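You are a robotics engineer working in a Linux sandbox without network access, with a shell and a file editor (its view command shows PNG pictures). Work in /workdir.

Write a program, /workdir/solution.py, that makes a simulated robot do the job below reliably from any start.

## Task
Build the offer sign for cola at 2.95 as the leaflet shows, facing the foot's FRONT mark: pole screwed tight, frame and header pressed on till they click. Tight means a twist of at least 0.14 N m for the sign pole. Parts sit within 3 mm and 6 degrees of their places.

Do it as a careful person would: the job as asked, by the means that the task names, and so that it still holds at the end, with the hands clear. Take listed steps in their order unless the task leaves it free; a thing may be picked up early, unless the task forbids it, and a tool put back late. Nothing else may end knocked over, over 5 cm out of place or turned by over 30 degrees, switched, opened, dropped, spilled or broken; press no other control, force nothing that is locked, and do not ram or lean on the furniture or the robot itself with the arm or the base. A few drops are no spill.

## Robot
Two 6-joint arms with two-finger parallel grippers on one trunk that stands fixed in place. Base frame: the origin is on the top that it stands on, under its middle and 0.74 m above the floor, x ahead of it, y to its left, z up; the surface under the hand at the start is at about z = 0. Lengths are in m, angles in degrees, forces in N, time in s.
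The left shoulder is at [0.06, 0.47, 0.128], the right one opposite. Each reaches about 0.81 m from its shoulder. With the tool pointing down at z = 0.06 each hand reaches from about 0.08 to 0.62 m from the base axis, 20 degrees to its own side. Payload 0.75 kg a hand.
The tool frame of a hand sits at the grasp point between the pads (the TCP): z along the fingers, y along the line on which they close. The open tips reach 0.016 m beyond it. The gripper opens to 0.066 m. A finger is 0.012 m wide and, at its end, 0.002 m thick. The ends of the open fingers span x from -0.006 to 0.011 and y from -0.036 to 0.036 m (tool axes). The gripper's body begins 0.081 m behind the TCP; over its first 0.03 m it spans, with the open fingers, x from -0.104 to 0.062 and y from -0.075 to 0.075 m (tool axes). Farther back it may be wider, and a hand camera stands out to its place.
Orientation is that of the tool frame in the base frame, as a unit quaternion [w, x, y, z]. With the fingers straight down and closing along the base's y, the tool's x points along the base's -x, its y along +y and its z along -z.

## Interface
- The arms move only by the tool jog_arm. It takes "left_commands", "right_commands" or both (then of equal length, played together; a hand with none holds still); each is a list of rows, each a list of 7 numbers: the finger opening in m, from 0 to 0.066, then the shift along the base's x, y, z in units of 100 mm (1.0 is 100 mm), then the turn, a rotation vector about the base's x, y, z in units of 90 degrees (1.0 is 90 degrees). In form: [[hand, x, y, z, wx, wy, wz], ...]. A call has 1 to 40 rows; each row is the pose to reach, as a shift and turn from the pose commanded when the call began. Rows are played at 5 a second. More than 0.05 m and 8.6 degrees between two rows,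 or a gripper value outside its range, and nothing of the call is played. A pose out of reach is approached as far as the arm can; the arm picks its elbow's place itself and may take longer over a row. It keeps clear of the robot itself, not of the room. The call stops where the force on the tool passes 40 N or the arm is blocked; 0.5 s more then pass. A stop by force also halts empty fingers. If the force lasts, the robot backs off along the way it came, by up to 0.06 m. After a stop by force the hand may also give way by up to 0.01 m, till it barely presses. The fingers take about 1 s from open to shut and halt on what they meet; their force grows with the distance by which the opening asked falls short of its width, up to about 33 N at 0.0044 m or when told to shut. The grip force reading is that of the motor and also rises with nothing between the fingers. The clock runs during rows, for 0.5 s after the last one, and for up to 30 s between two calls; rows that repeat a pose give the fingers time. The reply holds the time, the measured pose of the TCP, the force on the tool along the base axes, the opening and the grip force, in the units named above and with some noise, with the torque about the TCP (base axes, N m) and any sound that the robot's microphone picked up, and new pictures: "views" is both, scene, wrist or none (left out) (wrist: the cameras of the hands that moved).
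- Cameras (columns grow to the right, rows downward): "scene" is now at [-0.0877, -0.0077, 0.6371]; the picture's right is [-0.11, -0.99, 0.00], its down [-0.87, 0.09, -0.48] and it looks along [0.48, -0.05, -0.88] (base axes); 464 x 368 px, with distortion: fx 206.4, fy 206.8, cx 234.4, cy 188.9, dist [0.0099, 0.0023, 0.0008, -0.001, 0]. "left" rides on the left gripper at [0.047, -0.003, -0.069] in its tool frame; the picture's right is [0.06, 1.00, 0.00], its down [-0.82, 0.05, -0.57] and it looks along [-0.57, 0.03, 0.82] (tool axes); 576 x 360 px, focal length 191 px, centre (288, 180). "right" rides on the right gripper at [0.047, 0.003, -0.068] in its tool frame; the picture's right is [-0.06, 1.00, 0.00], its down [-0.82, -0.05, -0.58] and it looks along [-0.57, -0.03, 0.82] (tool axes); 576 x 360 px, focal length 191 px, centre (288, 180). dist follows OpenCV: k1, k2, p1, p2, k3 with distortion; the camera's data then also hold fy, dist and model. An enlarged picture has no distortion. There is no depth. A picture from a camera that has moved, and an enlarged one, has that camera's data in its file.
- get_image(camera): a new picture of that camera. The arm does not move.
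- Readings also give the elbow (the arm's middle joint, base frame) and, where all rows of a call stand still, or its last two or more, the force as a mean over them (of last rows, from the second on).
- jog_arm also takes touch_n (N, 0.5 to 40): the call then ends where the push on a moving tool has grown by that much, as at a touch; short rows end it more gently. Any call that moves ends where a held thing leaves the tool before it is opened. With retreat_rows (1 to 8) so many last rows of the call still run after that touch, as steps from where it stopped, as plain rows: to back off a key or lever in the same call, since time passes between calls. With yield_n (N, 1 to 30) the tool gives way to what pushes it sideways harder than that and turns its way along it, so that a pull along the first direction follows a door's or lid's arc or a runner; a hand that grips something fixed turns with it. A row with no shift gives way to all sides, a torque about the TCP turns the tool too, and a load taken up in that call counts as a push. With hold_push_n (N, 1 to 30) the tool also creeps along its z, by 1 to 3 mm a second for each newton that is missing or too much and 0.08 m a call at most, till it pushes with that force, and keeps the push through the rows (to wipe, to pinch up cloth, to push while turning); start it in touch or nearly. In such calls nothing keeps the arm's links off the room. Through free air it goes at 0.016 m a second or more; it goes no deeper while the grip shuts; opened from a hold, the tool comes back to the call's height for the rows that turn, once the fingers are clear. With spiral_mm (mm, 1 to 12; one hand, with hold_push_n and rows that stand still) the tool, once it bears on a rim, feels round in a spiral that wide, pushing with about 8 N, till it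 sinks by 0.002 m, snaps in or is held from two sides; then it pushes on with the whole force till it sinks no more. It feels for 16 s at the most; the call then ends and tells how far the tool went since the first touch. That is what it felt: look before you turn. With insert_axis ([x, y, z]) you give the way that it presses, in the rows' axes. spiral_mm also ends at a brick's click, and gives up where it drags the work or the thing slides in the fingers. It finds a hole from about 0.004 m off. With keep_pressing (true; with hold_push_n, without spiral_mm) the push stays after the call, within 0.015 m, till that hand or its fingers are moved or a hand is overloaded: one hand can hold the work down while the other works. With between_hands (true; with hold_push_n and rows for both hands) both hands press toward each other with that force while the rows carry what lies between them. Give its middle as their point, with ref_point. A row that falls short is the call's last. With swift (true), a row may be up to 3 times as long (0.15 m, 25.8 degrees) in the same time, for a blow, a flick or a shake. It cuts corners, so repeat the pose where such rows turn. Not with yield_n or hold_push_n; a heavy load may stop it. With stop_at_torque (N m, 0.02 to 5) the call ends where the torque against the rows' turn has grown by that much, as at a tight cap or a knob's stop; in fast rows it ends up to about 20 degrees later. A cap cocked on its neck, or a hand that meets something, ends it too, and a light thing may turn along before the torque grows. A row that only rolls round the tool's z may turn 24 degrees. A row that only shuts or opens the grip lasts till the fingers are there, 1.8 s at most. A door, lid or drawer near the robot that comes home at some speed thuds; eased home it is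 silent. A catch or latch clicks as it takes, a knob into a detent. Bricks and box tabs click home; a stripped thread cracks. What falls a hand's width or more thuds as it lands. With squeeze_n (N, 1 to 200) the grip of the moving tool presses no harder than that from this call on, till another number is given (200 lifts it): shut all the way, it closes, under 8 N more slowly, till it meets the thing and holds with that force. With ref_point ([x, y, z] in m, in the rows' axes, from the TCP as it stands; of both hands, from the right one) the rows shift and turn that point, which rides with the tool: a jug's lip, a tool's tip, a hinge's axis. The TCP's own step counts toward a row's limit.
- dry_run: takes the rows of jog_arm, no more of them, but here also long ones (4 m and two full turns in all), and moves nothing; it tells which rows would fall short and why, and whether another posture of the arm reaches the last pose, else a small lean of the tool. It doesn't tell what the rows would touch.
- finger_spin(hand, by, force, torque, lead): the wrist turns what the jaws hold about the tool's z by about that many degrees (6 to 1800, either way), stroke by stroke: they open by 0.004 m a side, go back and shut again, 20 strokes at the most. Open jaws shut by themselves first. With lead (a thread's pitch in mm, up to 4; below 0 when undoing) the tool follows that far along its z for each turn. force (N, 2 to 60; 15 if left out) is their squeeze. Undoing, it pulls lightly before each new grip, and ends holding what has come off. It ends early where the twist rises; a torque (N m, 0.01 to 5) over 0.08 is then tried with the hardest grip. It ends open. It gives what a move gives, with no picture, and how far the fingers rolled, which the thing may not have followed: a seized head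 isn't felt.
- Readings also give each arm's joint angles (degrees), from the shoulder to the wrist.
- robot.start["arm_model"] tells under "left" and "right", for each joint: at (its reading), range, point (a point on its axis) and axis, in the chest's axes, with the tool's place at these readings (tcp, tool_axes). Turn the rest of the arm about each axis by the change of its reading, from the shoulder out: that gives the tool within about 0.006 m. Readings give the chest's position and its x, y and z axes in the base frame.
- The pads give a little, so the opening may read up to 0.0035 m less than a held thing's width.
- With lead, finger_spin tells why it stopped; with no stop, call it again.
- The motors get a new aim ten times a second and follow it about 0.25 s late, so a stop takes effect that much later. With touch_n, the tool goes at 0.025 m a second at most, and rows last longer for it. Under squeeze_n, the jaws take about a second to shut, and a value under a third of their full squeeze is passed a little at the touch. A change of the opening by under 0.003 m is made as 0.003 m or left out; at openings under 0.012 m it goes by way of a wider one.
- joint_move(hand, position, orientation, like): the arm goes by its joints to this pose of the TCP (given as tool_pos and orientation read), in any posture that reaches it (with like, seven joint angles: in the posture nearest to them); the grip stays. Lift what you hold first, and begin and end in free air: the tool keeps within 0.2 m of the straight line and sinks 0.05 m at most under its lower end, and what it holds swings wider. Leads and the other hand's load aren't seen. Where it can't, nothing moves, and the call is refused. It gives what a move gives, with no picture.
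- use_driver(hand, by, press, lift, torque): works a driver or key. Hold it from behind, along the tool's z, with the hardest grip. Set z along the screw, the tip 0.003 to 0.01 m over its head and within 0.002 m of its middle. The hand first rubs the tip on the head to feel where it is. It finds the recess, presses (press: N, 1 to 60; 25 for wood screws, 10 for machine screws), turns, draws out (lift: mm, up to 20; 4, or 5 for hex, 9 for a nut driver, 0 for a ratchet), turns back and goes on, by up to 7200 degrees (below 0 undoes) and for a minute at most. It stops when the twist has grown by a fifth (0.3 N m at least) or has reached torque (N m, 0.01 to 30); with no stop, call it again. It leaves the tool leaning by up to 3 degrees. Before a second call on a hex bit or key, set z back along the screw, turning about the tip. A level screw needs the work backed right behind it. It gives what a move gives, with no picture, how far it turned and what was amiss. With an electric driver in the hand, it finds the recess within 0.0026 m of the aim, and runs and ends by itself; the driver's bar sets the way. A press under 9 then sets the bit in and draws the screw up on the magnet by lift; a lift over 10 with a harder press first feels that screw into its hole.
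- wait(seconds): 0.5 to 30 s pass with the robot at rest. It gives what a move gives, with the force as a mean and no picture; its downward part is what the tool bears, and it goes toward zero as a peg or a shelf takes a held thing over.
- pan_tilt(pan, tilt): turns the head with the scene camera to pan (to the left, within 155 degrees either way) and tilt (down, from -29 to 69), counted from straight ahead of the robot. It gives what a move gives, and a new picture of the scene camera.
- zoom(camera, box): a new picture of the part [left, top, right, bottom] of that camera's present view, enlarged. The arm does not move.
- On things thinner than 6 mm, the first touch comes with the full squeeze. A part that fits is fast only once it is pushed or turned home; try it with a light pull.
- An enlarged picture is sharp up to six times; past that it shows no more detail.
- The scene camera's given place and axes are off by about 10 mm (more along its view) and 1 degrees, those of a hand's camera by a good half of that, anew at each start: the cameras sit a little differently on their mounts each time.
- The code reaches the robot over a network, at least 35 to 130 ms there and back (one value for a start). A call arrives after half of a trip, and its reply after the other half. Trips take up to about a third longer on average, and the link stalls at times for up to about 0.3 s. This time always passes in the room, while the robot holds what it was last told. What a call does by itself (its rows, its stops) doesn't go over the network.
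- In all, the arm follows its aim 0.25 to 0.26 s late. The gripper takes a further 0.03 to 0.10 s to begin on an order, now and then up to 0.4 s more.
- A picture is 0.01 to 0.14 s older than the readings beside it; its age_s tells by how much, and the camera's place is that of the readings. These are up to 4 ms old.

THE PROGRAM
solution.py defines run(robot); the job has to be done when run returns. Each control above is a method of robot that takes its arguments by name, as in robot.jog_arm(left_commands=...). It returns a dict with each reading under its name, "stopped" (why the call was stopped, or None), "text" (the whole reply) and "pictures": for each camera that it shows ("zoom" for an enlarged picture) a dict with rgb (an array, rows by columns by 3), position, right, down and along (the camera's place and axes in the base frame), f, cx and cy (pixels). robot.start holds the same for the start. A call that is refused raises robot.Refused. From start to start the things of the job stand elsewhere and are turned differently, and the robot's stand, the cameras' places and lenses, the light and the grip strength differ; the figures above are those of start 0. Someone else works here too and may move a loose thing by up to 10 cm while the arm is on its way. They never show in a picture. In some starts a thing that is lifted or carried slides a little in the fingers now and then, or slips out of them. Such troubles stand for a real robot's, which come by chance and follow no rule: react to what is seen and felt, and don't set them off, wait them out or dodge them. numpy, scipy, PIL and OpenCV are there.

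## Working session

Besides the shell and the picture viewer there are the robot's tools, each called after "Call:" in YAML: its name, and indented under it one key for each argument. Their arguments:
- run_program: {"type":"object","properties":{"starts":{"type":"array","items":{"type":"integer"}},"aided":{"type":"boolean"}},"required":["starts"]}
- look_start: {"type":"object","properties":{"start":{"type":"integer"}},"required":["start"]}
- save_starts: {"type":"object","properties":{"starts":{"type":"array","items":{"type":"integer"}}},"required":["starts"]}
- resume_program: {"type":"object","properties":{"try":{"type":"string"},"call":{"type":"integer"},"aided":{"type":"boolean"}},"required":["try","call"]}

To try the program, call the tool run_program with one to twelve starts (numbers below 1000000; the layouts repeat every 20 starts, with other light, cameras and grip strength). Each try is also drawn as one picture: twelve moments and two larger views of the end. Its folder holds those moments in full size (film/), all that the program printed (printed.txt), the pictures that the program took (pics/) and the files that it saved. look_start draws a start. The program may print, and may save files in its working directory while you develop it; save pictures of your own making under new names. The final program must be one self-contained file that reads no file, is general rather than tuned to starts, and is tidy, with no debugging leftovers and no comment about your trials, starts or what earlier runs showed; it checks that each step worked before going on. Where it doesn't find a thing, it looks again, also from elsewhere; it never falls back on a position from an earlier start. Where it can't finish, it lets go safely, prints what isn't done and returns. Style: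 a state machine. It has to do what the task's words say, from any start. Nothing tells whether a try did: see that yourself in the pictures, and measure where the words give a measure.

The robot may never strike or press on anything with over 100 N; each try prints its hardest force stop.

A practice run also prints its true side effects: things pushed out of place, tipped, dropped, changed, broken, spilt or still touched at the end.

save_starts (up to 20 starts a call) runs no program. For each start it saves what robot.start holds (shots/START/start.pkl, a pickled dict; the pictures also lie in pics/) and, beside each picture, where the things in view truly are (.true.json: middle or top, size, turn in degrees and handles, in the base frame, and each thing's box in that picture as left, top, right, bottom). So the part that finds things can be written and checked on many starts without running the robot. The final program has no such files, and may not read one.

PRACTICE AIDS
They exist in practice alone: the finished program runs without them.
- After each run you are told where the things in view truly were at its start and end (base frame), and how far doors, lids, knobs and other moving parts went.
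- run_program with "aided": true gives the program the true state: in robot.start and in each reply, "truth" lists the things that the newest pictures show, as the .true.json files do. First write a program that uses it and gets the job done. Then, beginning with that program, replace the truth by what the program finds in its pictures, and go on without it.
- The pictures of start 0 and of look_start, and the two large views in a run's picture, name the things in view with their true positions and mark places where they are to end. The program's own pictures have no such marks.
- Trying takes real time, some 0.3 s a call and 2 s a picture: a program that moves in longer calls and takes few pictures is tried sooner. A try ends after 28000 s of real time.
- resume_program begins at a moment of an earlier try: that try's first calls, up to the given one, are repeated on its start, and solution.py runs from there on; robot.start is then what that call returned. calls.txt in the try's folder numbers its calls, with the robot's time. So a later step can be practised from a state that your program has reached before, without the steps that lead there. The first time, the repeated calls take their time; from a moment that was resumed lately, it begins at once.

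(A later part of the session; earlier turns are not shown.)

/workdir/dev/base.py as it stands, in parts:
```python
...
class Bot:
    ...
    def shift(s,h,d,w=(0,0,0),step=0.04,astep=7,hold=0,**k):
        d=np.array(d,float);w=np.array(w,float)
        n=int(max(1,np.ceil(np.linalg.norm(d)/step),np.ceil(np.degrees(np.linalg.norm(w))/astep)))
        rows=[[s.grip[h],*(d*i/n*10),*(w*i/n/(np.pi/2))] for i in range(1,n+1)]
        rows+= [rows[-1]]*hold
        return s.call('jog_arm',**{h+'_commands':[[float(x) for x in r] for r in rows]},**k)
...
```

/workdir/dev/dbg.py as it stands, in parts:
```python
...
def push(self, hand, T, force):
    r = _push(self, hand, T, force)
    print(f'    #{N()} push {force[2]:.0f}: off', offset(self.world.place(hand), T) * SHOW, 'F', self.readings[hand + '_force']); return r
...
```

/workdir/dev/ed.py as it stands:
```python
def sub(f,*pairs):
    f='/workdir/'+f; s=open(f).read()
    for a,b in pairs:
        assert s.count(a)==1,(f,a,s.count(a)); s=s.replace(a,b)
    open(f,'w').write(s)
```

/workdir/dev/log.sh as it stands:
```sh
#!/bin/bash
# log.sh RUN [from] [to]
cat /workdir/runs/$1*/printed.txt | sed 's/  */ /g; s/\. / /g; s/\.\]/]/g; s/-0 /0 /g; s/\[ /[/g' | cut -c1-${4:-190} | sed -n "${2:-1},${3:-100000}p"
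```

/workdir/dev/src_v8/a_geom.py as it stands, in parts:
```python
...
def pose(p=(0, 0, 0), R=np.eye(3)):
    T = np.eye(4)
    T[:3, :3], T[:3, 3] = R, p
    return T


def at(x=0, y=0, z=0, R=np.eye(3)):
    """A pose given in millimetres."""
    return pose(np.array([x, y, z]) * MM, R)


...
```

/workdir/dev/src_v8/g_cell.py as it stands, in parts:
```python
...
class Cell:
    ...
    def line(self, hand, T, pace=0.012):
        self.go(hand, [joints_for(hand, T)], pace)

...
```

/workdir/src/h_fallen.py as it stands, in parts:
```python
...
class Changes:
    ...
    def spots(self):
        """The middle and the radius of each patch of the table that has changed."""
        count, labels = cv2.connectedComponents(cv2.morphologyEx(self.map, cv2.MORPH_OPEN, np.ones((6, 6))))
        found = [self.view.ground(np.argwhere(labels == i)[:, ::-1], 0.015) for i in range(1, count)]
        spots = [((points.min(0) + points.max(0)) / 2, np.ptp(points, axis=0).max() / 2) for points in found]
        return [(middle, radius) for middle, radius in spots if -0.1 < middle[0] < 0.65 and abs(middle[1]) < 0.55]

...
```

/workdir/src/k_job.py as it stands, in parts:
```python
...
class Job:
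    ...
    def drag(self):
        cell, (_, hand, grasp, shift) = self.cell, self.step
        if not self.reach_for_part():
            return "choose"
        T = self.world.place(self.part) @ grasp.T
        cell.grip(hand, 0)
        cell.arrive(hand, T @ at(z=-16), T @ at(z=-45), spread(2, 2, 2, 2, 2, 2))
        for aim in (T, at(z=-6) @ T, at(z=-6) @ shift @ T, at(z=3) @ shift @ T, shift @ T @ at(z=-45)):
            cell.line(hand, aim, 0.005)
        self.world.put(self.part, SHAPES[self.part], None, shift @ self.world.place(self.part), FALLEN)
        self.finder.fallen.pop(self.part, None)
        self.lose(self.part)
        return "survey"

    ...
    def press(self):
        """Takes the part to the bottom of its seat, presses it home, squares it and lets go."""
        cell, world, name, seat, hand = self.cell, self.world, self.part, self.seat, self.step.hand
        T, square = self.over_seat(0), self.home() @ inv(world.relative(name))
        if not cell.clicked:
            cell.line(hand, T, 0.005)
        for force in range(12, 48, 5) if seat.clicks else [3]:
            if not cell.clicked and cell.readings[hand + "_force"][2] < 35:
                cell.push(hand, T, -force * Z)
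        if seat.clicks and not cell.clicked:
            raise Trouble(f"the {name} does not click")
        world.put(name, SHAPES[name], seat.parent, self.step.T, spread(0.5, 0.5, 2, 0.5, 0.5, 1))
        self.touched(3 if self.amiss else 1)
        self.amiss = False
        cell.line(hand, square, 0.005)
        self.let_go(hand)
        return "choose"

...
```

```bash
cd /workdir; python3 - <<'E'
exec(open('dev/ed.py').read())
sub('src/k_job.py',
("""        for aim in (T, at(z=-6) @ T, at(z=-6) @ shift @ T, at(z=3) @ shift @ T, shift @ T @ at(z=-45)):
            cell.line(hand, aim, 0.005)
""","""        cell.line(hand, T, 0.005)
        for share in (0, 0.1, 0.4, 0.7, 1):
            cell.push(hand, pose(share * shift[:3, 3]) @ at(z=-3) @ T, -10 * Z)
        cell.line(hand, at(z=3) @ shift @ T, 0.005)
        cell.line(hand, shift @ T @ at(z=-45))
"""))
sub('src/h_fallen.py',("if -0.1 < middle[0] < 0.65 and abs(middle[1]) < 0.55]","if -0.35 < middle[0] < 0.65 and abs(middle[1]) < 0.55]"))
E
python3 dev/mk.py runs/039_start103/state_805_drag_five.pkl pick:five
```

```text
resume at call 805
```

Call:
resume_program:
  try: "039_start103"
  call: 805
  aided: true

```text
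start 103: the program ran to its end; ended at 2400 s after 217 calls; force stops 0; side effects: none; picture: runs/040_start103/film.png
truly, at the start (base frame, m): sign foot middle [0.263, -0.104, 0.016], turned -92.0 degrees; cola tile middle [0.373, -0.271, 0.043], turned -66.0 degrees; number two tile middle [0.359, -0.377, 0.043], turned -66.0 degrees; number nine tile middle [0.3, -0.379, 0.043], turned -66.0 degrees; number five tile middle [0.318, -0.282, 0.043], turned -66.0 degrees; sign pole middle [0.118, -0.047, 0.013], turned 48.0 degrees; price frame middle [0.275, 0.15, 0.042], turned -90.0 degrees; sign header middle [0.407, 0.133, 0.008], turned -100.0 degrees; number three tile middle [0.276, -0.324, 0.043], turned -66.0 degrees; number seven tile middle [0.338, -0.33, 0.043], turned -66.0 degrees; tea tile middle [0.405, -0.344, 0.043], turned -66.0 degrees; tile holder middle [0.338, -0.33, 0.011], turned -66.0 degrees; leaflet middle [0.595, -0.153, 0.133], turned -90.0 degrees
truly, at the end (base frame, m): sign foot middle [0.263, -0.104, 0.016], turned -92.0 degrees; cola tile middle [0.265, -0.044, 0.131], turned -92.0 degrees; number two tile middle [0.264, -0.099, 0.131], turned -92.0 degrees; number nine tile middle [0.262, -0.143, 0.131], turned -92.0 degrees; number five tile middle [0.166, -0.237, 0.002], turned -31.0 degrees; sign pole middle [0.263, -0.104, 0.055], turned -165.0 degrees; price frame middle [0.263, -0.104, 0.123], turned -92.0 degrees; sign header middle [0.406, 0.133, 0.008], turned -101.0 degrees; number seven tile middle [0.332, -0.331, 0.043], turned -65.0 degrees; tea tile middle [0.396, -0.345, 0.043], turned -65.0 degrees; number three tile middle [0.267, -0.328, 0.043], turned -65.0 degrees; tile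 holder middle [0.329, -0.332, 0.011], turned -65.0 degrees
 [ 321.  -220.6   15.3] z [-0.9 -0.4 -0. ] y [-0.4  0.9  0. ] cpu 401
    #999 right sees foot: q 0.75 off [-0.4 -0.7 -1.3 -0.2 -0.   0.2] chi 0 
    #999 right sees holder: q 0.89 off [-2.   1.   1.6 -0.  -0.2  0.3] chi 5 
    #999 right sees header: q 0.00 off [0. 0. 0. 0. 0. 0.] chi 0 REJECTED
    #999 examined five by right: best 0.20 flipped 0.20 elsewhere 0.05 on None mid [ 335.6 -196.7    3.8] z [-0.9 -0.4  0. ] y [ 0.  -0.1  1. ] cpu 406
    #1004 right sees foot: q 0.89 off [-7.6  4.7 -2.1 -0.1  0.1  0.8] chi 3 
    #1004 right sees holder: q 0.78 off [ 1.6 -2.5  0.8 -0.2 -0.1 -0.1] chi 4 
    #1004 right sees header: q 0.91 off [0.  2.  0.6 0.  0.  0.7] chi 1 
    #1004 examined five by right: best 0.16 flipped 0.14 elsewhere 0.02 on None mid [ 239.2 -167.2    3.6] z [-1.   0.1  0. ] y [-0. -0. -1.] cpu 414
    #1008 left sees foot: q 0.98 off [ 1.  -1.6  3.  -0.5 -0.2  0.2] chi 0 
    #1008 left sees holder: q 0.87 off [ 0.3 -1.3  0.   0.1  0.   0.2] chi 1 
    #1008 left sees header: q 0.00 off [0. 0. 0. 0. 0. 0.] chi 0 REJECTED
    #1008 examined five by left: best 0.00 flipped 0.00 elsewhere 0.00 on None mid [ 198.3 -168.8   14.6] z [-0.9  0.4 -0. ] y [-0.2 -0.6  0.7] cpu 420
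    #1012 right sees foot: q 1.14 off [ 1.1 -2.1  1.8  0.3  0.2 -0.4] chi 3 
    #1012 right sees holder: q 0.92 off [-1.5 -0.2 -0.4  0.   0.1 -0.3] chi 1 
    #1012 right sees header: q 0.71 off [-1.2  1.5 -0.  -0.1 -0.   0.2] chi 1 
    #1012 examined five by right: best 0.23 flipped 0.22 elsewhere 0.04 on None mid [ 301.4 -167.6   15.8] z [-0.1 -1.  -0. ] y [-0.1 -0.   1. ] cpu 429
    #1016 left sees foot: q 0.73 off [ 1.2  1.6 -1.2  0.2 -0.2 -0. ] chi 0 
    #1016 left sees holder: q 0.75 off [-2.8 -0.6  0.  -0.  -0.1  0.2] chi 2 
    #1016 left sees header: q 0.00 off [0. 0. 0. 0. 0. 0.] chi 0 REJECTED
    #1016 examined five by left: best 0.31 flipped 0.30 elsewhere 0.00 on None mid [325.2 -87.2  26.4] z [ 0.  1. -0.] y [-0.9  0.   0.5] cpu 436
    #1020 right sees foot: q 0.90 off [-0.9  0.2  2.1  0.2  0.1 -0.1] chi 0 
    #1020 right sees holder: q 0.75 off [ 2.2  0.7  0.1 -0.   0.  -0.4] chi 2 
    #1020 right sees header: q 0.00 off [0. 0. 0. 0. 0. 0.] chi 0 REJECTED
    #1020 examined five by right: best 0.33 flipped 0.32 elsewhere 0.04 on None mid [ 320.1 -206.9    2.1] z [ 1.   0.2 -0. ] y [ 0. -0.  1.] cpu 444
Setback in survey: no camera shows the five.
== give_up five #1022 t=2399.7 cpu=444 
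== finish five #1022 t=2399.7 cpu=444 
Not done: five, header.
```

```bash
cd /workdir; dev/log.sh 040_start103 1 100000 170 | grep -E "drag|push|changes|examined|stopped|Setback" | head -24; ls runs/040_start103/chg* | head
```

```text
== drag five #805 t=1553.3 cpu=1 right pad [6.8 13.4 31.9] z [-0.5 -0.7 0.4] x [-0.8 0.6 0.1] open 30
 #808 examined five by right: best 0.78 flipped 0.70 elsewhere 0.00 on None mid [260.3 -236.5 4.7] z [0.5 0.9 0 ] y [0 0 1] cpu 6
 #815 push -10: off [-3.1 -3.3 -4.2 0.2 1 -0.4] F [-0.2, 0.9, 10.7]
 #816 push -10: off [-0.1 -4.5 -4.4 -0.3 1 -0.7] F [3.5, 0.9, 7.4]
 #817 push -10: off [-0.8 -5.3 -4.3 -0.4 0.6 -0.6] F [2.3, 0.6, 4.9]
 #818 push -10: off [-1.6 -1.7 -3.6 0 0.9 -0.7] F [1.3, -2.4, 1.1]
 #819 push -10: off [-1.7 0 -2.8 0 0.8 -0.8] F [0.8, -1.9, 0.8]
 #823 changes at [336.8 -294.5 36.3]
 #828 examined five by scene: best 0.16 flipped 0.14 elsewhere 0.14 on None mid [271.3 -313.7 55.3] z [0.1 0 -1 ] y [-0.9 -0.4 -0.1] cpu 42
 #831 examined five by right: best 0.18 flipped 0.15 elsewhere 0.04 on None mid [315.3 -273.8 55.1] z [0 0 -1] y [-0.9 -0.4 0 ] cpu 46
 #836 examined five by right: best 0.16 flipped 0.15 elsewhere 0.00 on None mid [311.3 -158 48 ] z [0 0 -1] y [-1 -0.3 0 ] cpu 52
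 #840 examined five by left: best 0.27 flipped 0.27 elsewhere 0.00 on None mid [317.4 -220.6 17.1] z [-0.9 -0.4 0 ] y [-0.4 0.9 0 ] cpu 57
 #844 examined five by right: best 0.05 flipped 0.00 elsewhere 0.00 on holder mid [318.7 -283.3 39.5] z [0 0 1] y [0.9 0.5 0 ] cpu 64
 #848 examined five by left: best 0.00 flipped 0.00 elsewhere 0.00 on None mid [158.5 -270.6 6.7] z [1 0.2 0.1] y [-0.1 0 1 ] cpu 70
 #852 examined five by right: best 0.15 flipped 0.15 elsewhere 0.03 on None mid [316.8 -138.1 12 ] z [0.2 1 0 ] y [-0.8 0.1 -0.6] cpu 79
 #856 examined five by left: best 0.29 flipped 0.28 elsewhere 0.00 on None mid [313.2 -65.7 44.8] z [0.2 0.1 1 ] y [0.9 0.4 -0.2] cpu 87
 #860 examined five by right: best 0.55 flipped 0.54 elsewhere 0.07 on None mid [440.6 -368 41.3] z [0.5 -0.8 -0.4] y [0.8 0.6 0 ] cpu 95
Setback in survey: no camera shows the five.
 #863 changes at [336.1 -295.1 36.2]
 #868 examined five by scene: best 0.13 flipped 0.12 elsewhere 0.12 on None mid [329.6 -317.4 59.3] z [-0.1 0 -1 ] y [0.9 0.5 -0.1] cpu 131
 #871 examined five by right: best 0.20 flipped 0.20 elsewhere 0.05 on None mid [302.4 -267.5 44.5] z [0.5 0.5 -0.7] y [0.2 0.7 0.7] cpu 135
 #876 examined five by right: best 0.33 flipped 0.32 elsewhere 0.00 on None mid [301 -162.1 15.8] z [0 1 -0] y [0 0 1] cpu 141
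 #880 examined five by left: best 0.26 flipped 0.25 elsewhere 0.01 on None mid [310.1 -224.2 17.1] z [-0.9 -0.4 0 ] y [-0.4 0.9 0.1] cpu 146
 #884 examined five by right: best 0.09 flipped 0.00 elsewhere 0.06 on holder mid [317.8 -285 35.5] z [0 -0.1 1 ] y [0.9 0.4 0 ] cpu 152
runs/040_start103/chg_823.pkl
runs/040_start103/chg_823.png
runs/040_start103/chg_863.pkl
runs/040_start103/chg_863.png
runs/040_start103/chg_903.pkl
runs/040_start103/chg_903.png
runs/040_start103/chg_943.pkl
runs/040_start103/chg_943.png
runs/040_start103/chg_983.pkl
runs/040_start103/chg_983.png
```

```bash
cd /workdir && wc -l src/* && cat src/h_fallen.py src/i_survey.py
```

```text
    93 src/a_geom.py
   223 src/b_shapes.py
   222 src/c_vision.py
    45 src/d_arm.py
   100 src/e_world.py
   116 src/f_space.py
   306 src/g_cell.py
   135 src/h_fallen.py
   266 src/i_survey.py
   269 src/j_plan.py
   394 src/k_job.py
  2169 total


# ---------------------------------------------------------------- how a fallen part can lie

FACES_DOWN = np.array([rx(0), rx(90), rx(180), rx(-90), ry(90), ry(-90)])


class Changes:
    """Where a view differs from a picture that was taken before a part was lifted from between these corners."""

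    def __init__(self, view, before, corners):
        difference = cv2.GaussianBlur(view.image - View(before, view.T).image, (0, 0), 1)
        size = np.linalg.norm(difference - np.median(difference, axis=(0, 1)), axis=2)
        self.view, self.map = view.explain(), cv2.dilate(np.uint8(size > 3 * np.median(size) + 3), np.ones((3, 3)))
        cv2.fillConvexPoly(self.map, cv2.convexHull(view.project(corners)[0].astype(np.int32)), 1)

    def spots(self):
        """The middle and the radius of each patch of the table that has changed."""
        count, labels = cv2.connectedComponents(cv2.morphologyEx(self.map, cv2.MORPH_OPEN, np.ones((6, 6))))
        found = [self.view.ground(np.argwhere(labels == i)[:, ::-1], 0.015) for i in range(1, count)]
        spots = [((points.min(0) + points.max(0)) / 2, np.ptp(points, axis=0).max() / 2) for points in found]
        return [(middle, radius) for middle, radius in spots if -0.35 < middle[0] < 0.65 and abs(middle[1]) < 0.55]

    def allow(self, points):
        """At which of these points something new may be: where it has changed, or out of sight."""
        uv, depth = self.view.project(points)
        return (self.map[self.view.pixels(uv)] > 0) | ~self.view.shows(uv, depth)


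class Ground:
    """How a shape comes to rest on the table and on what stands there, by a map of their heights."""

    def __init__(self, shape, solids):
        self.shape, self.points = shape, skin(shape.hull, max(shape.size / 15, 0.007))
        self.centre, self.thin, self.heights = self.points.mean(0), np.ptp(self.points[:, 1]) < 5 * MM, np.zeros((1000, 1000), np.float32)
        for corners in (apply(T, list(itertools.product(*box))) for T, boxes in solids for box in boxes):
            if corners[:, 2].min() < 0.04:
                layer = cv2.fillConvexPoly(0 * self.heights, cv2.convexHull(self.cells(corners[:, :2])), corners[:, 2].max())
                core = cv2.erode(layer, np.ones((5, 5)))
                self.heights = np.maximum(self.heights, core if core.any() else layer)

    @staticmethod
    def cells(xy):
        return np.clip(500 * xy + 500.5, 0, 999).astype(np.int32)

    def drop(self, xy, R):
        """How high the shape's centre stays when it is let down at these places, so turned."""
        turned = (np.float32(R).reshape(-1, 3) @ np.float32(self.points - self.centre).T).reshape(len(R), 3, -1)
        cells = self.cells(turned[:, :2] + np.float32(xy)[..., None])
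        return (self.heights.take(1000 * cells[:, 1] + cells[:, 0]) - turned[:, 2]).max(1)

    def settle(self, xy, R, angles):
        """The poses that the shape reaches from there by tipping, in steps of these angles, while its centre sinks."""
        z = self.drop(xy, R)
        for angle, axis, side in itertools.product(angles, range(3), (1, -1)):
            tipped = R @ turn(axis, side * angle * DEG)
            height = self.drop(xy, tipped)
            sinks = height < z - 0.01 * MM * angle
            R, z = np.where(sinks[:, None, None], tipped, R), np.where(sinks, height, z)
        poses = np.tile(np.eye(4), (len(R), 1, 1))
        poses[:, :3, :3], poses[:, :3, 3] = R, np.c_[xy, z] - R @ self.centre
        return poses

    def middles(self, poses):
        return apply(poses, [self.centre])[:, 0]

    def flipped(self, T):
        """The resting poses that take up about the same room as this one."""
        poses = T @ np.array(self.shape.flips())
        return poses if self.thin else self.settle(self.middles(poses)[:, :2], poses[:, :3, :3], (12, 6, 3, 1.5, 0.7))

    def scatter(self, middle, reach, count):
        """Resting poses round a place: half of them tumbled, half set on a face. A round shape keeps its y level."""
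        heading, slope, roll, *xy = RANDOM.uniform(-1, 1, (5, count))
        xy, R = middle[:2] + reach * np.transpose(xy), turn(2, np.pi * heading)
        tumbled = turn(1, np.arccos(slope)) @ turn(2, np.pi * roll * (len(self.shape.lo) > 0))
        return np.vstack([self.settle(xy, R @ tumbled, (24, 24, 24, 12, 6, 3, 1.5)), self.settle(xy, R @ RANDOM.choice(FACES_DOWN, count), (3,))])

    def vary(self, poses, shift):
        """Resting poses about this far from the given ones."""
        steps = RANDOM.normal(0, shift, (len(poses), 5))
        R = rot(steps[:, 2:] * [0.5, 0.5, 1.5] / self.shape.size) @ poses[:, :3, :3]
        return self.settle(self.middles(poses)[:, :2] + 0.7 * steps[:, :2], R, (6, 6, 6, 3, 1.5, 0.7))


class Rummage:
    """The search of one view for a fallen part, by its outline, its colour and what has changed on the table."""

    def __init__(self, view, ground, colour, changes):
        self.view, self.ground, self.shape, self.changes = view.explain(), ground, ground.shape, changes
        self.coloured = colour(*np.moveaxis(view.image + 1, 2, 0))
        self.inside = ground.centre + 0.8 * (ground.points[np.linspace(0, len(ground.points) - 1, 48).astype(int)] - ground.centre)

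    def support(self, poses):
        """For each pose, the share of the part that shows, and how much of that has its colour and is new."""
        points = apply(poses, self.inside)
        uv, depth = self.view.project(points)
        shown, right = self.view.shows(uv, depth), self.coloured[self.view.pixels(uv)] & (self.changes.allow(points) if self.changes else True)
        return shown.mean(1), (shown & right).sum(1) / (shown.sum(1) + 1)

    def breadth(self, poses):
        """Less than 1 where a tile is seen nearly edge on, for then any line would pass for it."""
        facing = np.abs((unit(self.ground.middles(poses) - self.view.T[:3, 3]) * poses[:, :3, 1]).sum(1))
        return np.minimum(facing / 0.25 + (not self.ground.thin), 1)

    def flattened(self, T):
        """The pose of a tile that lies on the bare table where this one shows."""
        tip = Rotation.align_vectors([Z], [np.copysign(1, T[2, 1]) * T[:3, 1]])[0].as_matrix()
        middle = self.view.ground(self.view.project(self.ground.middles(T[None]))[0], 2 * MM)[0]
        return pose(middle, tip @ T[:3, :3]) @ pose(-self.ground.centre)

    def agreement(self, poses, blur):
        """How well the picture shows the part at each of many poses, within a blur in metres."""
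        view, depth = self.view, np.median(self.view.project(poses[:, :3, 3])[1])
        maps = view.edge_maps(self.shape.tint, int(np.clip(0.6 * blur * view.f / depth, 1, 15)))
        eyes = np.einsum("nij,ni->nj", poses[:, :3, :3], view.T[:3, 3] - poses[:, :3, 3])
        aspects, scores = np.round(3 * unit(eyes - self.ground.centre)) @ [1, 7, 49], np.zeros(len(poses))
        for alike in (aspects == aspect for aspect in np.unique(aspects)):
            *edges, kind = self.shape.edges(eyes[alike].mean(0), self.shape.size / 20)
            uv, depth, normal, length = view.trace(poses[alike], *(a[kind == OUTLINE] for a in edges))
            shown = length * view.shows(uv, depth)
            scores[alike] = (maps[(sector(normal), *view.pixels(uv))] * shown).sum(1) / ((0.6 * shown + 0.4 * length).sum(1) + 10)
        return scores * self.support(poses)[1] * self.breadth(poses)

    def guesses(self, middle, reach, keep=6):
        """Distinct resting poses near a place that agree best with the picture."""
        poses = self.ground.scatter(middle, reach, int(np.clip(3e6 * reach ** 2, 6000, 30000)))
        for blur, parents in ((6 * MM, 300), (3 * MM, 100), (2 * MM, 30)):
            poses = poses[np.argsort(-self.agreement(poses, blur))[:parents]]
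            poses = np.vstack([poses, self.ground.vary(poses[np.arange(3000) % parents], blur)])
        poses, found = poses[np.argsort(-self.agreement(poses, 1.5 * MM))], []
        while len(poses) and len(found) < keep:
            found.append(poses[0])
            poses = poses[np.linalg.norm(self.ground.middles(poses) - self.ground.middles(poses[:1]), axis=1) > 4 * MM]
        return found


# ---------------------------------------------------------------- finding things on the table

AREA = np.array([(x, y, 0) for x in (0.02, 0.55) for y in (-0.5, 0.47)])
HAND_LOOKOUTS = ((230, 180, 270, 20), (200, 180, 240, 0), (300, 180, 260, 60), (280, 300, 270, 20))
WIDE_PLACES = ((-40, 55), (40, 55))
NARROW_PLACES = ((-52, 0), (0, 0), (52, 0), (-30, -55), (30, -55))
FALLEN = spread(3, 3, 2, 3, 3, 3)
SEATED = spread(1.5, 1, 3, 3, 3, 5)

# How a thing looks from afar: the ways it can rest, the step of the headings to try, its colour
# (as shares of the table's; None where only its contours show), and its area in m^2.
Looks = namedtuple("Looks", "rests step colour area")
LOOKS = {
    "foot": Looks([np.eye(3)], 180, lambda r, g, b: (r < 0.5) & (b < 0.5) & (r < 1.3 * b), 0.016),
    "holder": Looks([np.eye(3)], 45, lambda r, g, b: (r > 1.45 * b) & (g > 1.1 * b) & (g < 2.2 * b), 0.018),
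    "frame": Looks([np.eye(3), rx(98.4), rx(-97.8)], 180, lambda r, g, b: (r > 1.8 * g) & (g < 1.5 * b), 0.012),
    "header": Looks([np.eye(3), rx(90), rx(180)], 180, lambda r, g, b: (g > 2 * b) & (r > 2 * b), 0.006),
    "pole": Looks([np.eye(3), ry(94.6)], 30, None, 0.003),
}


def pale(r, g, b):
    return np.maximum(r, g) < 1.4 * b


def resting(shape, R):
    """The pose in which a shape, so turned, rests on the table round the origin."""
    points = shape.ridges(2 * MM)[0] @ R.T
    middle = (points.min(0) + points.max(0)) / 2
    return pose([-middle[0], -middle[1], -min(points[:, 2].min(), 0) if R[2, 2] > 0.99 else -points[:, 2].min()], R)


def patches(view, looks):
    """The patches of a view with about a thing's colour and size: their middles and headings, the likeliest first."""
    if looks.colour:
        found = looks.colour(*np.moveaxis(view.image / np.median(view.image[view.mask > 0], axis=0), 2, 0))
    else:
        grey, known = view.image.mean(2), view.mask.astype(np.float32)
        ground = cv2.GaussianBlur(grey * known, (0, 0), 3) / (cv2.GaussianBlur(known, (0, 0), 3) + 1e-6)
        busy = cv2.GaussianBlur(np.abs(grey - ground) * known, (0, 0), 1.5) > 0.022 * np.median(grey)
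        disc = cv2.getStructuringElement(cv2.MORPH_ELLIPSE, (9, 9))
        found = cv2.morphologyEx(cv2.morphologyEx(busy * view.mask, cv2.MORPH_CLOSE, disc[2:-2, 2:-2]), cv2.MORPH_OPEN, disc) > 0
    count, labels = cv2.connectedComponents(cv2.morphologyEx(found * view.mask, cv2.MORPH_CLOSE, np.ones((3, 3))))
    result = []
    for label_ in range(1, count):
        points = view.ground(np.argwhere(labels == label_)[:, ::-1], 0.015)
        middle, sight = points.mean(0), points.mean(0) - view.T[:3, 3]
        share = len(points) * (sight @ view.T[:3, 2]) ** 3 / (view.f ** 2 * abs(sight[2])) / looks.area
        if 0.2 < share < 3 and min(np.linalg.norm(middle - SHOULDER[hand]) for hand in HANDS) < 0.7 and middle[0] > -0.08:
            along = np.linalg.eigh(np.cov(points[:, :2].T))[1][:, 1]
            result.append((abs(np.log(share)), middle * [1, 1, 0], np.arctan2(along[1], along[0]) / DEG % 180 - 180))
    return [patch[1:] for patch in sorted(result, key=lambda patch: patch[0])]


def wide_tiles(view, holder):
    """How purple (above 0) or green (below) the two wide places of the holder look."""
    faces = [[(x + dx, y - 2, z) for dx in range(-28, 29, 8) for z in (55, 62, 69)] for x, y in WIDE_PLACES]
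    uv = view.project(apply(holder, np.array(faces) * MM))[0].astype(np.float32)
    r, g, b = np.moveaxis(cv2.remap(view.image, uv, None, cv2.INTER_LINEAR, borderMode=cv2.BORDER_REPLICATE) + 1, 2, 0)
    return np.median(np.where(g > r, r - g, np.maximum(b - g, 0)) / (r + g + b), axis=1)


def evidence(view, name, fit):
    """How well a fitted pose explains the picture. The holder's way round shows in the colours of its wide tiles."""
    return fit.quality + (2 * np.minimum(np.abs(wide_tiles(view, fit.T)), 0.1).sum() if name == "holder" else 0)


# One way that a thing may lie: the pose that a view shows, and the pose on a parent, with its spread, to start from.
Option = namedtuple("Option", "score found view parent T sigma")
score = operator.attrgetter("score")


class Survey:
    """Finds things anew, wherever they lie. Of a part that may have fallen it keeps the last known place."""

    def __init__(self, cell):
        self.cell, self.world, self.fallen, self.slots = cell, cell.world, {}, {}
        self.before, self.changes, self.tried = None, None, []

    def clear_sight(self):
        """Parks the arms. Tells whether the scene camera is exposed well enough to be of use."""
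        for hand in HANDS:
            self.cell.park(hand)
        return 25 < np.median(self.cell.lens["scene"]["rgb"]) < 235

    def remember(self, name):
        """Keeps a picture of the table from before a part is lifted."""
        if name not in self.fallen and self.clear_sight():
            self.before = self.cell.picture("scene", AREA, 1), apply(self.world.place(name), SHAPES[name].corners)

    def lookouts(self):
        """Takes up one point of view after the other and gives its camera."""
        if self.clear_sight():
            yield "scene"
            for pan in () if self.before else (25, -25, 0):
                self.cell.turn_head(pan)
                yield "scene"
        for hand, side in zip(HANDS, (1, -1)):
            if not self.world.carried(hand):
                self.cell.grip(hand, 0.066)
                for x, y, z, tilt in HAND_LOOKOUTS:
                    self.cell.travel(hand, at(x, side * y, z, ry(-tilt) @ DOWN))
                    yield hand
                self.cell.park(hand)

    def find(self, name):
        if name in self.fallen:
            return self.find_fallen(name)
        search = {"leaflet": self.find_leaflet, "tiles": self.read_tiles}.get(name, lambda camera: self.find_part(camera, name))
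        return any(search(camera) for camera in self.lookouts())

    def find_leaflet(self, camera):
        view = self.cell.view(camera, self.cell.picture(camera, np.vstack([AREA, AREA + [0.2, 0, 0.3]]), 0), "leaflet")
        design = SHAPES["leaflet"].prints[0]
        best = np.array([450, 0, -90])
        for reach, count in (((250, 450, 30), 30000), ((20, 20, 8), 2000), ((6, 6, 3), 2000)):
            tries = best + RANDOM.uniform(-1, 1, (count, 3)) * reach
            scores = np.concatenate([view.likeness(design, [at(x, y, 0, rz(yaw)) for x, y, yaw in part])
                                     for part in np.split(tries, count // 2000)])
            best = tries[scores.argmax()]
        if scores.max() > 0.6:
            self.world.put("leaflet", SHAPES["leaflet"], None, at(*best[:2], 0, rz(best[2])), spread(10, 10, 1, 1, 1, 2))
        return scores.max() > 0.6

    def overview(self, camera, name):
        """A view of the whole work area in which the robot and the other known things are left out."""
        view = self.cell.view(camera, self.cell.picture(camera, AREA, 0), name, alone=True)
        arms = [solid for hand in HANDS if hand != camera for solid in self.cell.arm(hand)]
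        for T, boxes in self.cell.solids(without=[name]) + arms:
            for box in boxes + np.array([-4, 4]) * MM:
                corners = apply(T, list(itertools.product(*box)))
                if view.project(corners)[1].min() > 0.05:
                    view.cover(corners)
        return view

    def find_part(self, camera, name):
        return self.examine(camera, name, patches(self.overview(camera, name), LOOKS[name])[:4])

    def spots(self, name):
        """Where a fallen part may be (middle, reach), the likeliest first."""
        size, seat, last = SHAPES[name].size, SEATS[name], self.fallen[name]
        spots = [(middle, 0.02 + abs(radius - size / 2)) for middle, radius in self.changes.spots() if radius > 0.3 * size] if self.changes else []
        spots += [(last * [1, 1, 0], 0.08), (apply(self.world.place(seat.parent) @ seat.T, SHAPES[name].corners.mean(0)), 0.04)]
        spots += [(self.world.place(thing)[:3, 3], 0.11) for thing in ("foot", "holder")]
        return sorted(spots, key=lambda spot: spot[1] + np.linalg.norm((spot[0] - last)[:2]) / 4)

    def find_fallen(self, name):
        """Searches each spot with the scene camera and then, or at once where that has misled, with each hand's from the side."""
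        cell = self.cell
        if self.clear_sight() and self.before:
            self.changes = Changes(cell.view("scene", cell.picture("scene", AREA, 1), name), *self.before)
            if len(self.tried) % 2 == 0 and self.rummage("scene", name, self.spots(name)):
                return True
        for middle, reach in self.spots(name):
            left = unit(np.cross(Z, middle - cell.nominal["scene"][:3, 3]))
            for hand, side in list(zip(HANDS, (left, -left)))[::1 if middle[1] > 0 else -1]:
                cell.park(OTHER[hand])
                if look_out(cell, hand, middle, [unit(side + Z)], 1000 * SHAPES[name].size + 110) == hand and self.rummage(hand, name, [(middle, reach)]):
                    return True
        return False

    def lose(self, name):
        """Forgets where a part is, but for the last known place, and notes that place if it was sought there in vain."""
        middle = apply(self.world.place(name), SHAPES[name].corners.mean(0))
        self.tried = self.tried + [middle] if name in self.fallen else []
        self.fallen.setdefault(name, middle)
        del self.world.things[name]

    def confirm(self, camera, name):
        """Takes a closer look at a loose thing, with an open mind as to which way round it is."""
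        if name in self.fallen:
            return self.rummage(camera, name, [(apply(self.world.place(name), SHAPES[name].corners.mean(0)), 0.02)])
        T = max((self.world.place(name) @ inv(resting(SHAPES[name], R)) for R in LOOKS[name].rests), key=lambda T: T[2, 2])
        return self.examine(camera, name, [(T[:3, 3] * [1, 1, 0], yaw_of(T))])

    def option(self, camera, name, view, parent, T, sigma, former):
        """Fits a thing to a view from a pose on a parent. The way round in which it was last seen counts for a little more."""
        world, shape = self.world, SHAPES[name]
        world.put(name, shape, parent, T, sigma)
        fit = locate([view], shape, world.place(name), world.expect(name, camera, self.cell.nominal[camera])[1])
        as_before = former is not None and former.parent is None and np.linalg.norm(offset(fit.T, former.reference)[3:]) < 30 * DEG
        return Option(evidence(view, name, fit) + 0.08 * as_before, fit.T, view, parent, T, sigma)

    def adopt(self, camera, name, options, least, former):
        """Takes the best of the options if it is good enough; else the thing stays as it was."""
        best = max(options, key=score, default=None)
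        if best is None or best.score < least:
            self.world.things.pop(name, None)
            self.world.things.update({name: former} if former else {})
            return False
        self.world.put(name, SHAPES[name], best.parent, best.T, best.sigma)
        return self.cell.absorb(camera, name, [best.view], 0)

    def examine(self, camera, name, places):
        """Tries each way that a thing can rest on the table at each place (middle, heading)."""
        cell, shape, looks, former = self.cell, SHAPES[name], LOOKS[name], self.world.things.get(name)
        sigma, options = spread(0.1 * shape.size / MM, 0.1 * shape.size / MM, 0.3, 0.3, 0.3, min(0.4 * looks.step, 12)), []
        for middle, heading in places:
            picture = cell.picture(camera, middle[None] + [0, 0, 0.02], shape.size / 2 + 0.035)
            if picture is None:
                continue
            view = cell.view(camera, picture, name, alone=True)
            for R in looks.rests:
                for yaw in [0] if name in ("pole", "header") and abs(R[2, 2]) > 0.99 else range(0, 360, looks.step):
                    option = self.option(camera, name, view, None, pose(middle, rz(heading + yaw)) @ resting(shape, R), sigma, former)
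                    T = option.found @ inv(resting(shape, R))
                    options.append(option._replace(T=pose([*T[:2, 3], 0], rz(yaw_of(T))) @ resting(shape, R)))
            if max(map(score, options)) > 0.8:
                break
        return self.adopt(camera, name, options, LEAST_QUALITY.get(name, 0.5) + 0.05, former)

    def ways(self, camera, name, picture, middle, reach, former):
        """The ways that a fallen part may lie by one picture: round a spot, as it was last seen, in its seat and in its slot."""
        cell, world, shape = self.cell, self.world, SHAPES[name]
        world.things.pop(name, None)
        for thing in [thing for thing in LOOKS if thing in world.things and world.things[thing].parent is None]:
            world.doubt(thing, spread(1, 1, 0, 0, 0, 1))
            cell.absorb(camera, thing, [cell.view(camera, picture, thing)], LEAST_QUALITY.get(thing, 0.5))
        ground = Ground(shape, cell.solids())
        search = Rummage(cell.view(camera, picture, name), ground, name in LOOKS and LOOKS[name].colour or pale, self.changes)

        def option(T, parent=None):
            result = self.option(camera, name, search.view, parent, T, SEATED if parent else FALLEN, former)
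            poses = (at(z=2) @ result.found)[None]
            (shown,), (right,) = search.support(poses)
            tried = [np.linalg.norm(ground.middles(poses) - place) < 0.015 for place in self.tried]
            weight = min(1, shown / (0.2 if parent else 0.6)) * min(1, right / 0.7) * (1 if former else search.breadth(poses)[0])
            return result._replace(score=result.score * weight - 0.08 * sum(tried))

        best = max(map(option, search.guesses(middle, reach) + ([former.reference] if former else [])), key=score)
        homes = [(SEATS[name].T, SEATS[name].parent)]
        if name in TILES:
            best = max(best, option(search.flattened(best.found)), key=score)
            homes.append((self.slots[name], "holder"))
        return [best, *map(option, ground.flipped(best.found)), *itertools.starmap(option, homes)]

    def rummage(self, camera, name, spots):
        """Looks for a fallen part round each spot (middle, reach)."""
        former, least, options = self.world.things.get(name), LEAST_QUALITY.get(name, 0.5), []
        for middle, reach in spots:
            picture = self.cell.picture(camera, middle[None], reach + 0.6 * SHAPES[name].size)
            if picture is not None and max(map(score, options), default=0) < least + 0.3:
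                options += self.ways(camera, name, picture, middle, reach, former)
        return self.adopt(camera, name, options, least + (0 if former else 0.1), former)

    def read_tiles(self, camera):
        """Tells which tile stands in which place of the holder."""
        cell, world = self.cell, self.world
        if not self.confirm(camera, "holder"):
            return False
        holder = world.place("holder")
        view = cell.view(camera, cell.picture(camera, apply(holder, SHAPES["holder"].corners * [1, 1, 3.5]), 0.01), "holder")
        shifts = list(itertools.product(range(-4, 5), range(-8, 9)))
        scores = np.array([[view.likeness(SHAPES[name].prints[0], [holder @ at(x + dx, y, 10 + dz) for dx, dz in shifts]).max()
                            for x, y in NARROW_PLACES] for name in NUMBERS])
        order = max(itertools.permutations(range(5)), key=lambda order: scores[range(5), order].sum())
        purple = wide_tiles(view, holder)
        if scores[range(5), order].min() < 0.6 or np.ptp(purple) < 0.05:
            return False
        places = [WIDE_PLACES[purple.argmax()], WIDE_PLACES[purple.argmin()], *(NARROW_PLACES[i] for i in order)]
        for name, (x, y) in zip(TILES, places):
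            self.slots[name] = at(x, y, 10)
            world.put(name, SHAPES[name], "holder", self.slots[name], spread(0.5, 0.3, 0.3, 1, 0.5, 0.5))
        return True
```

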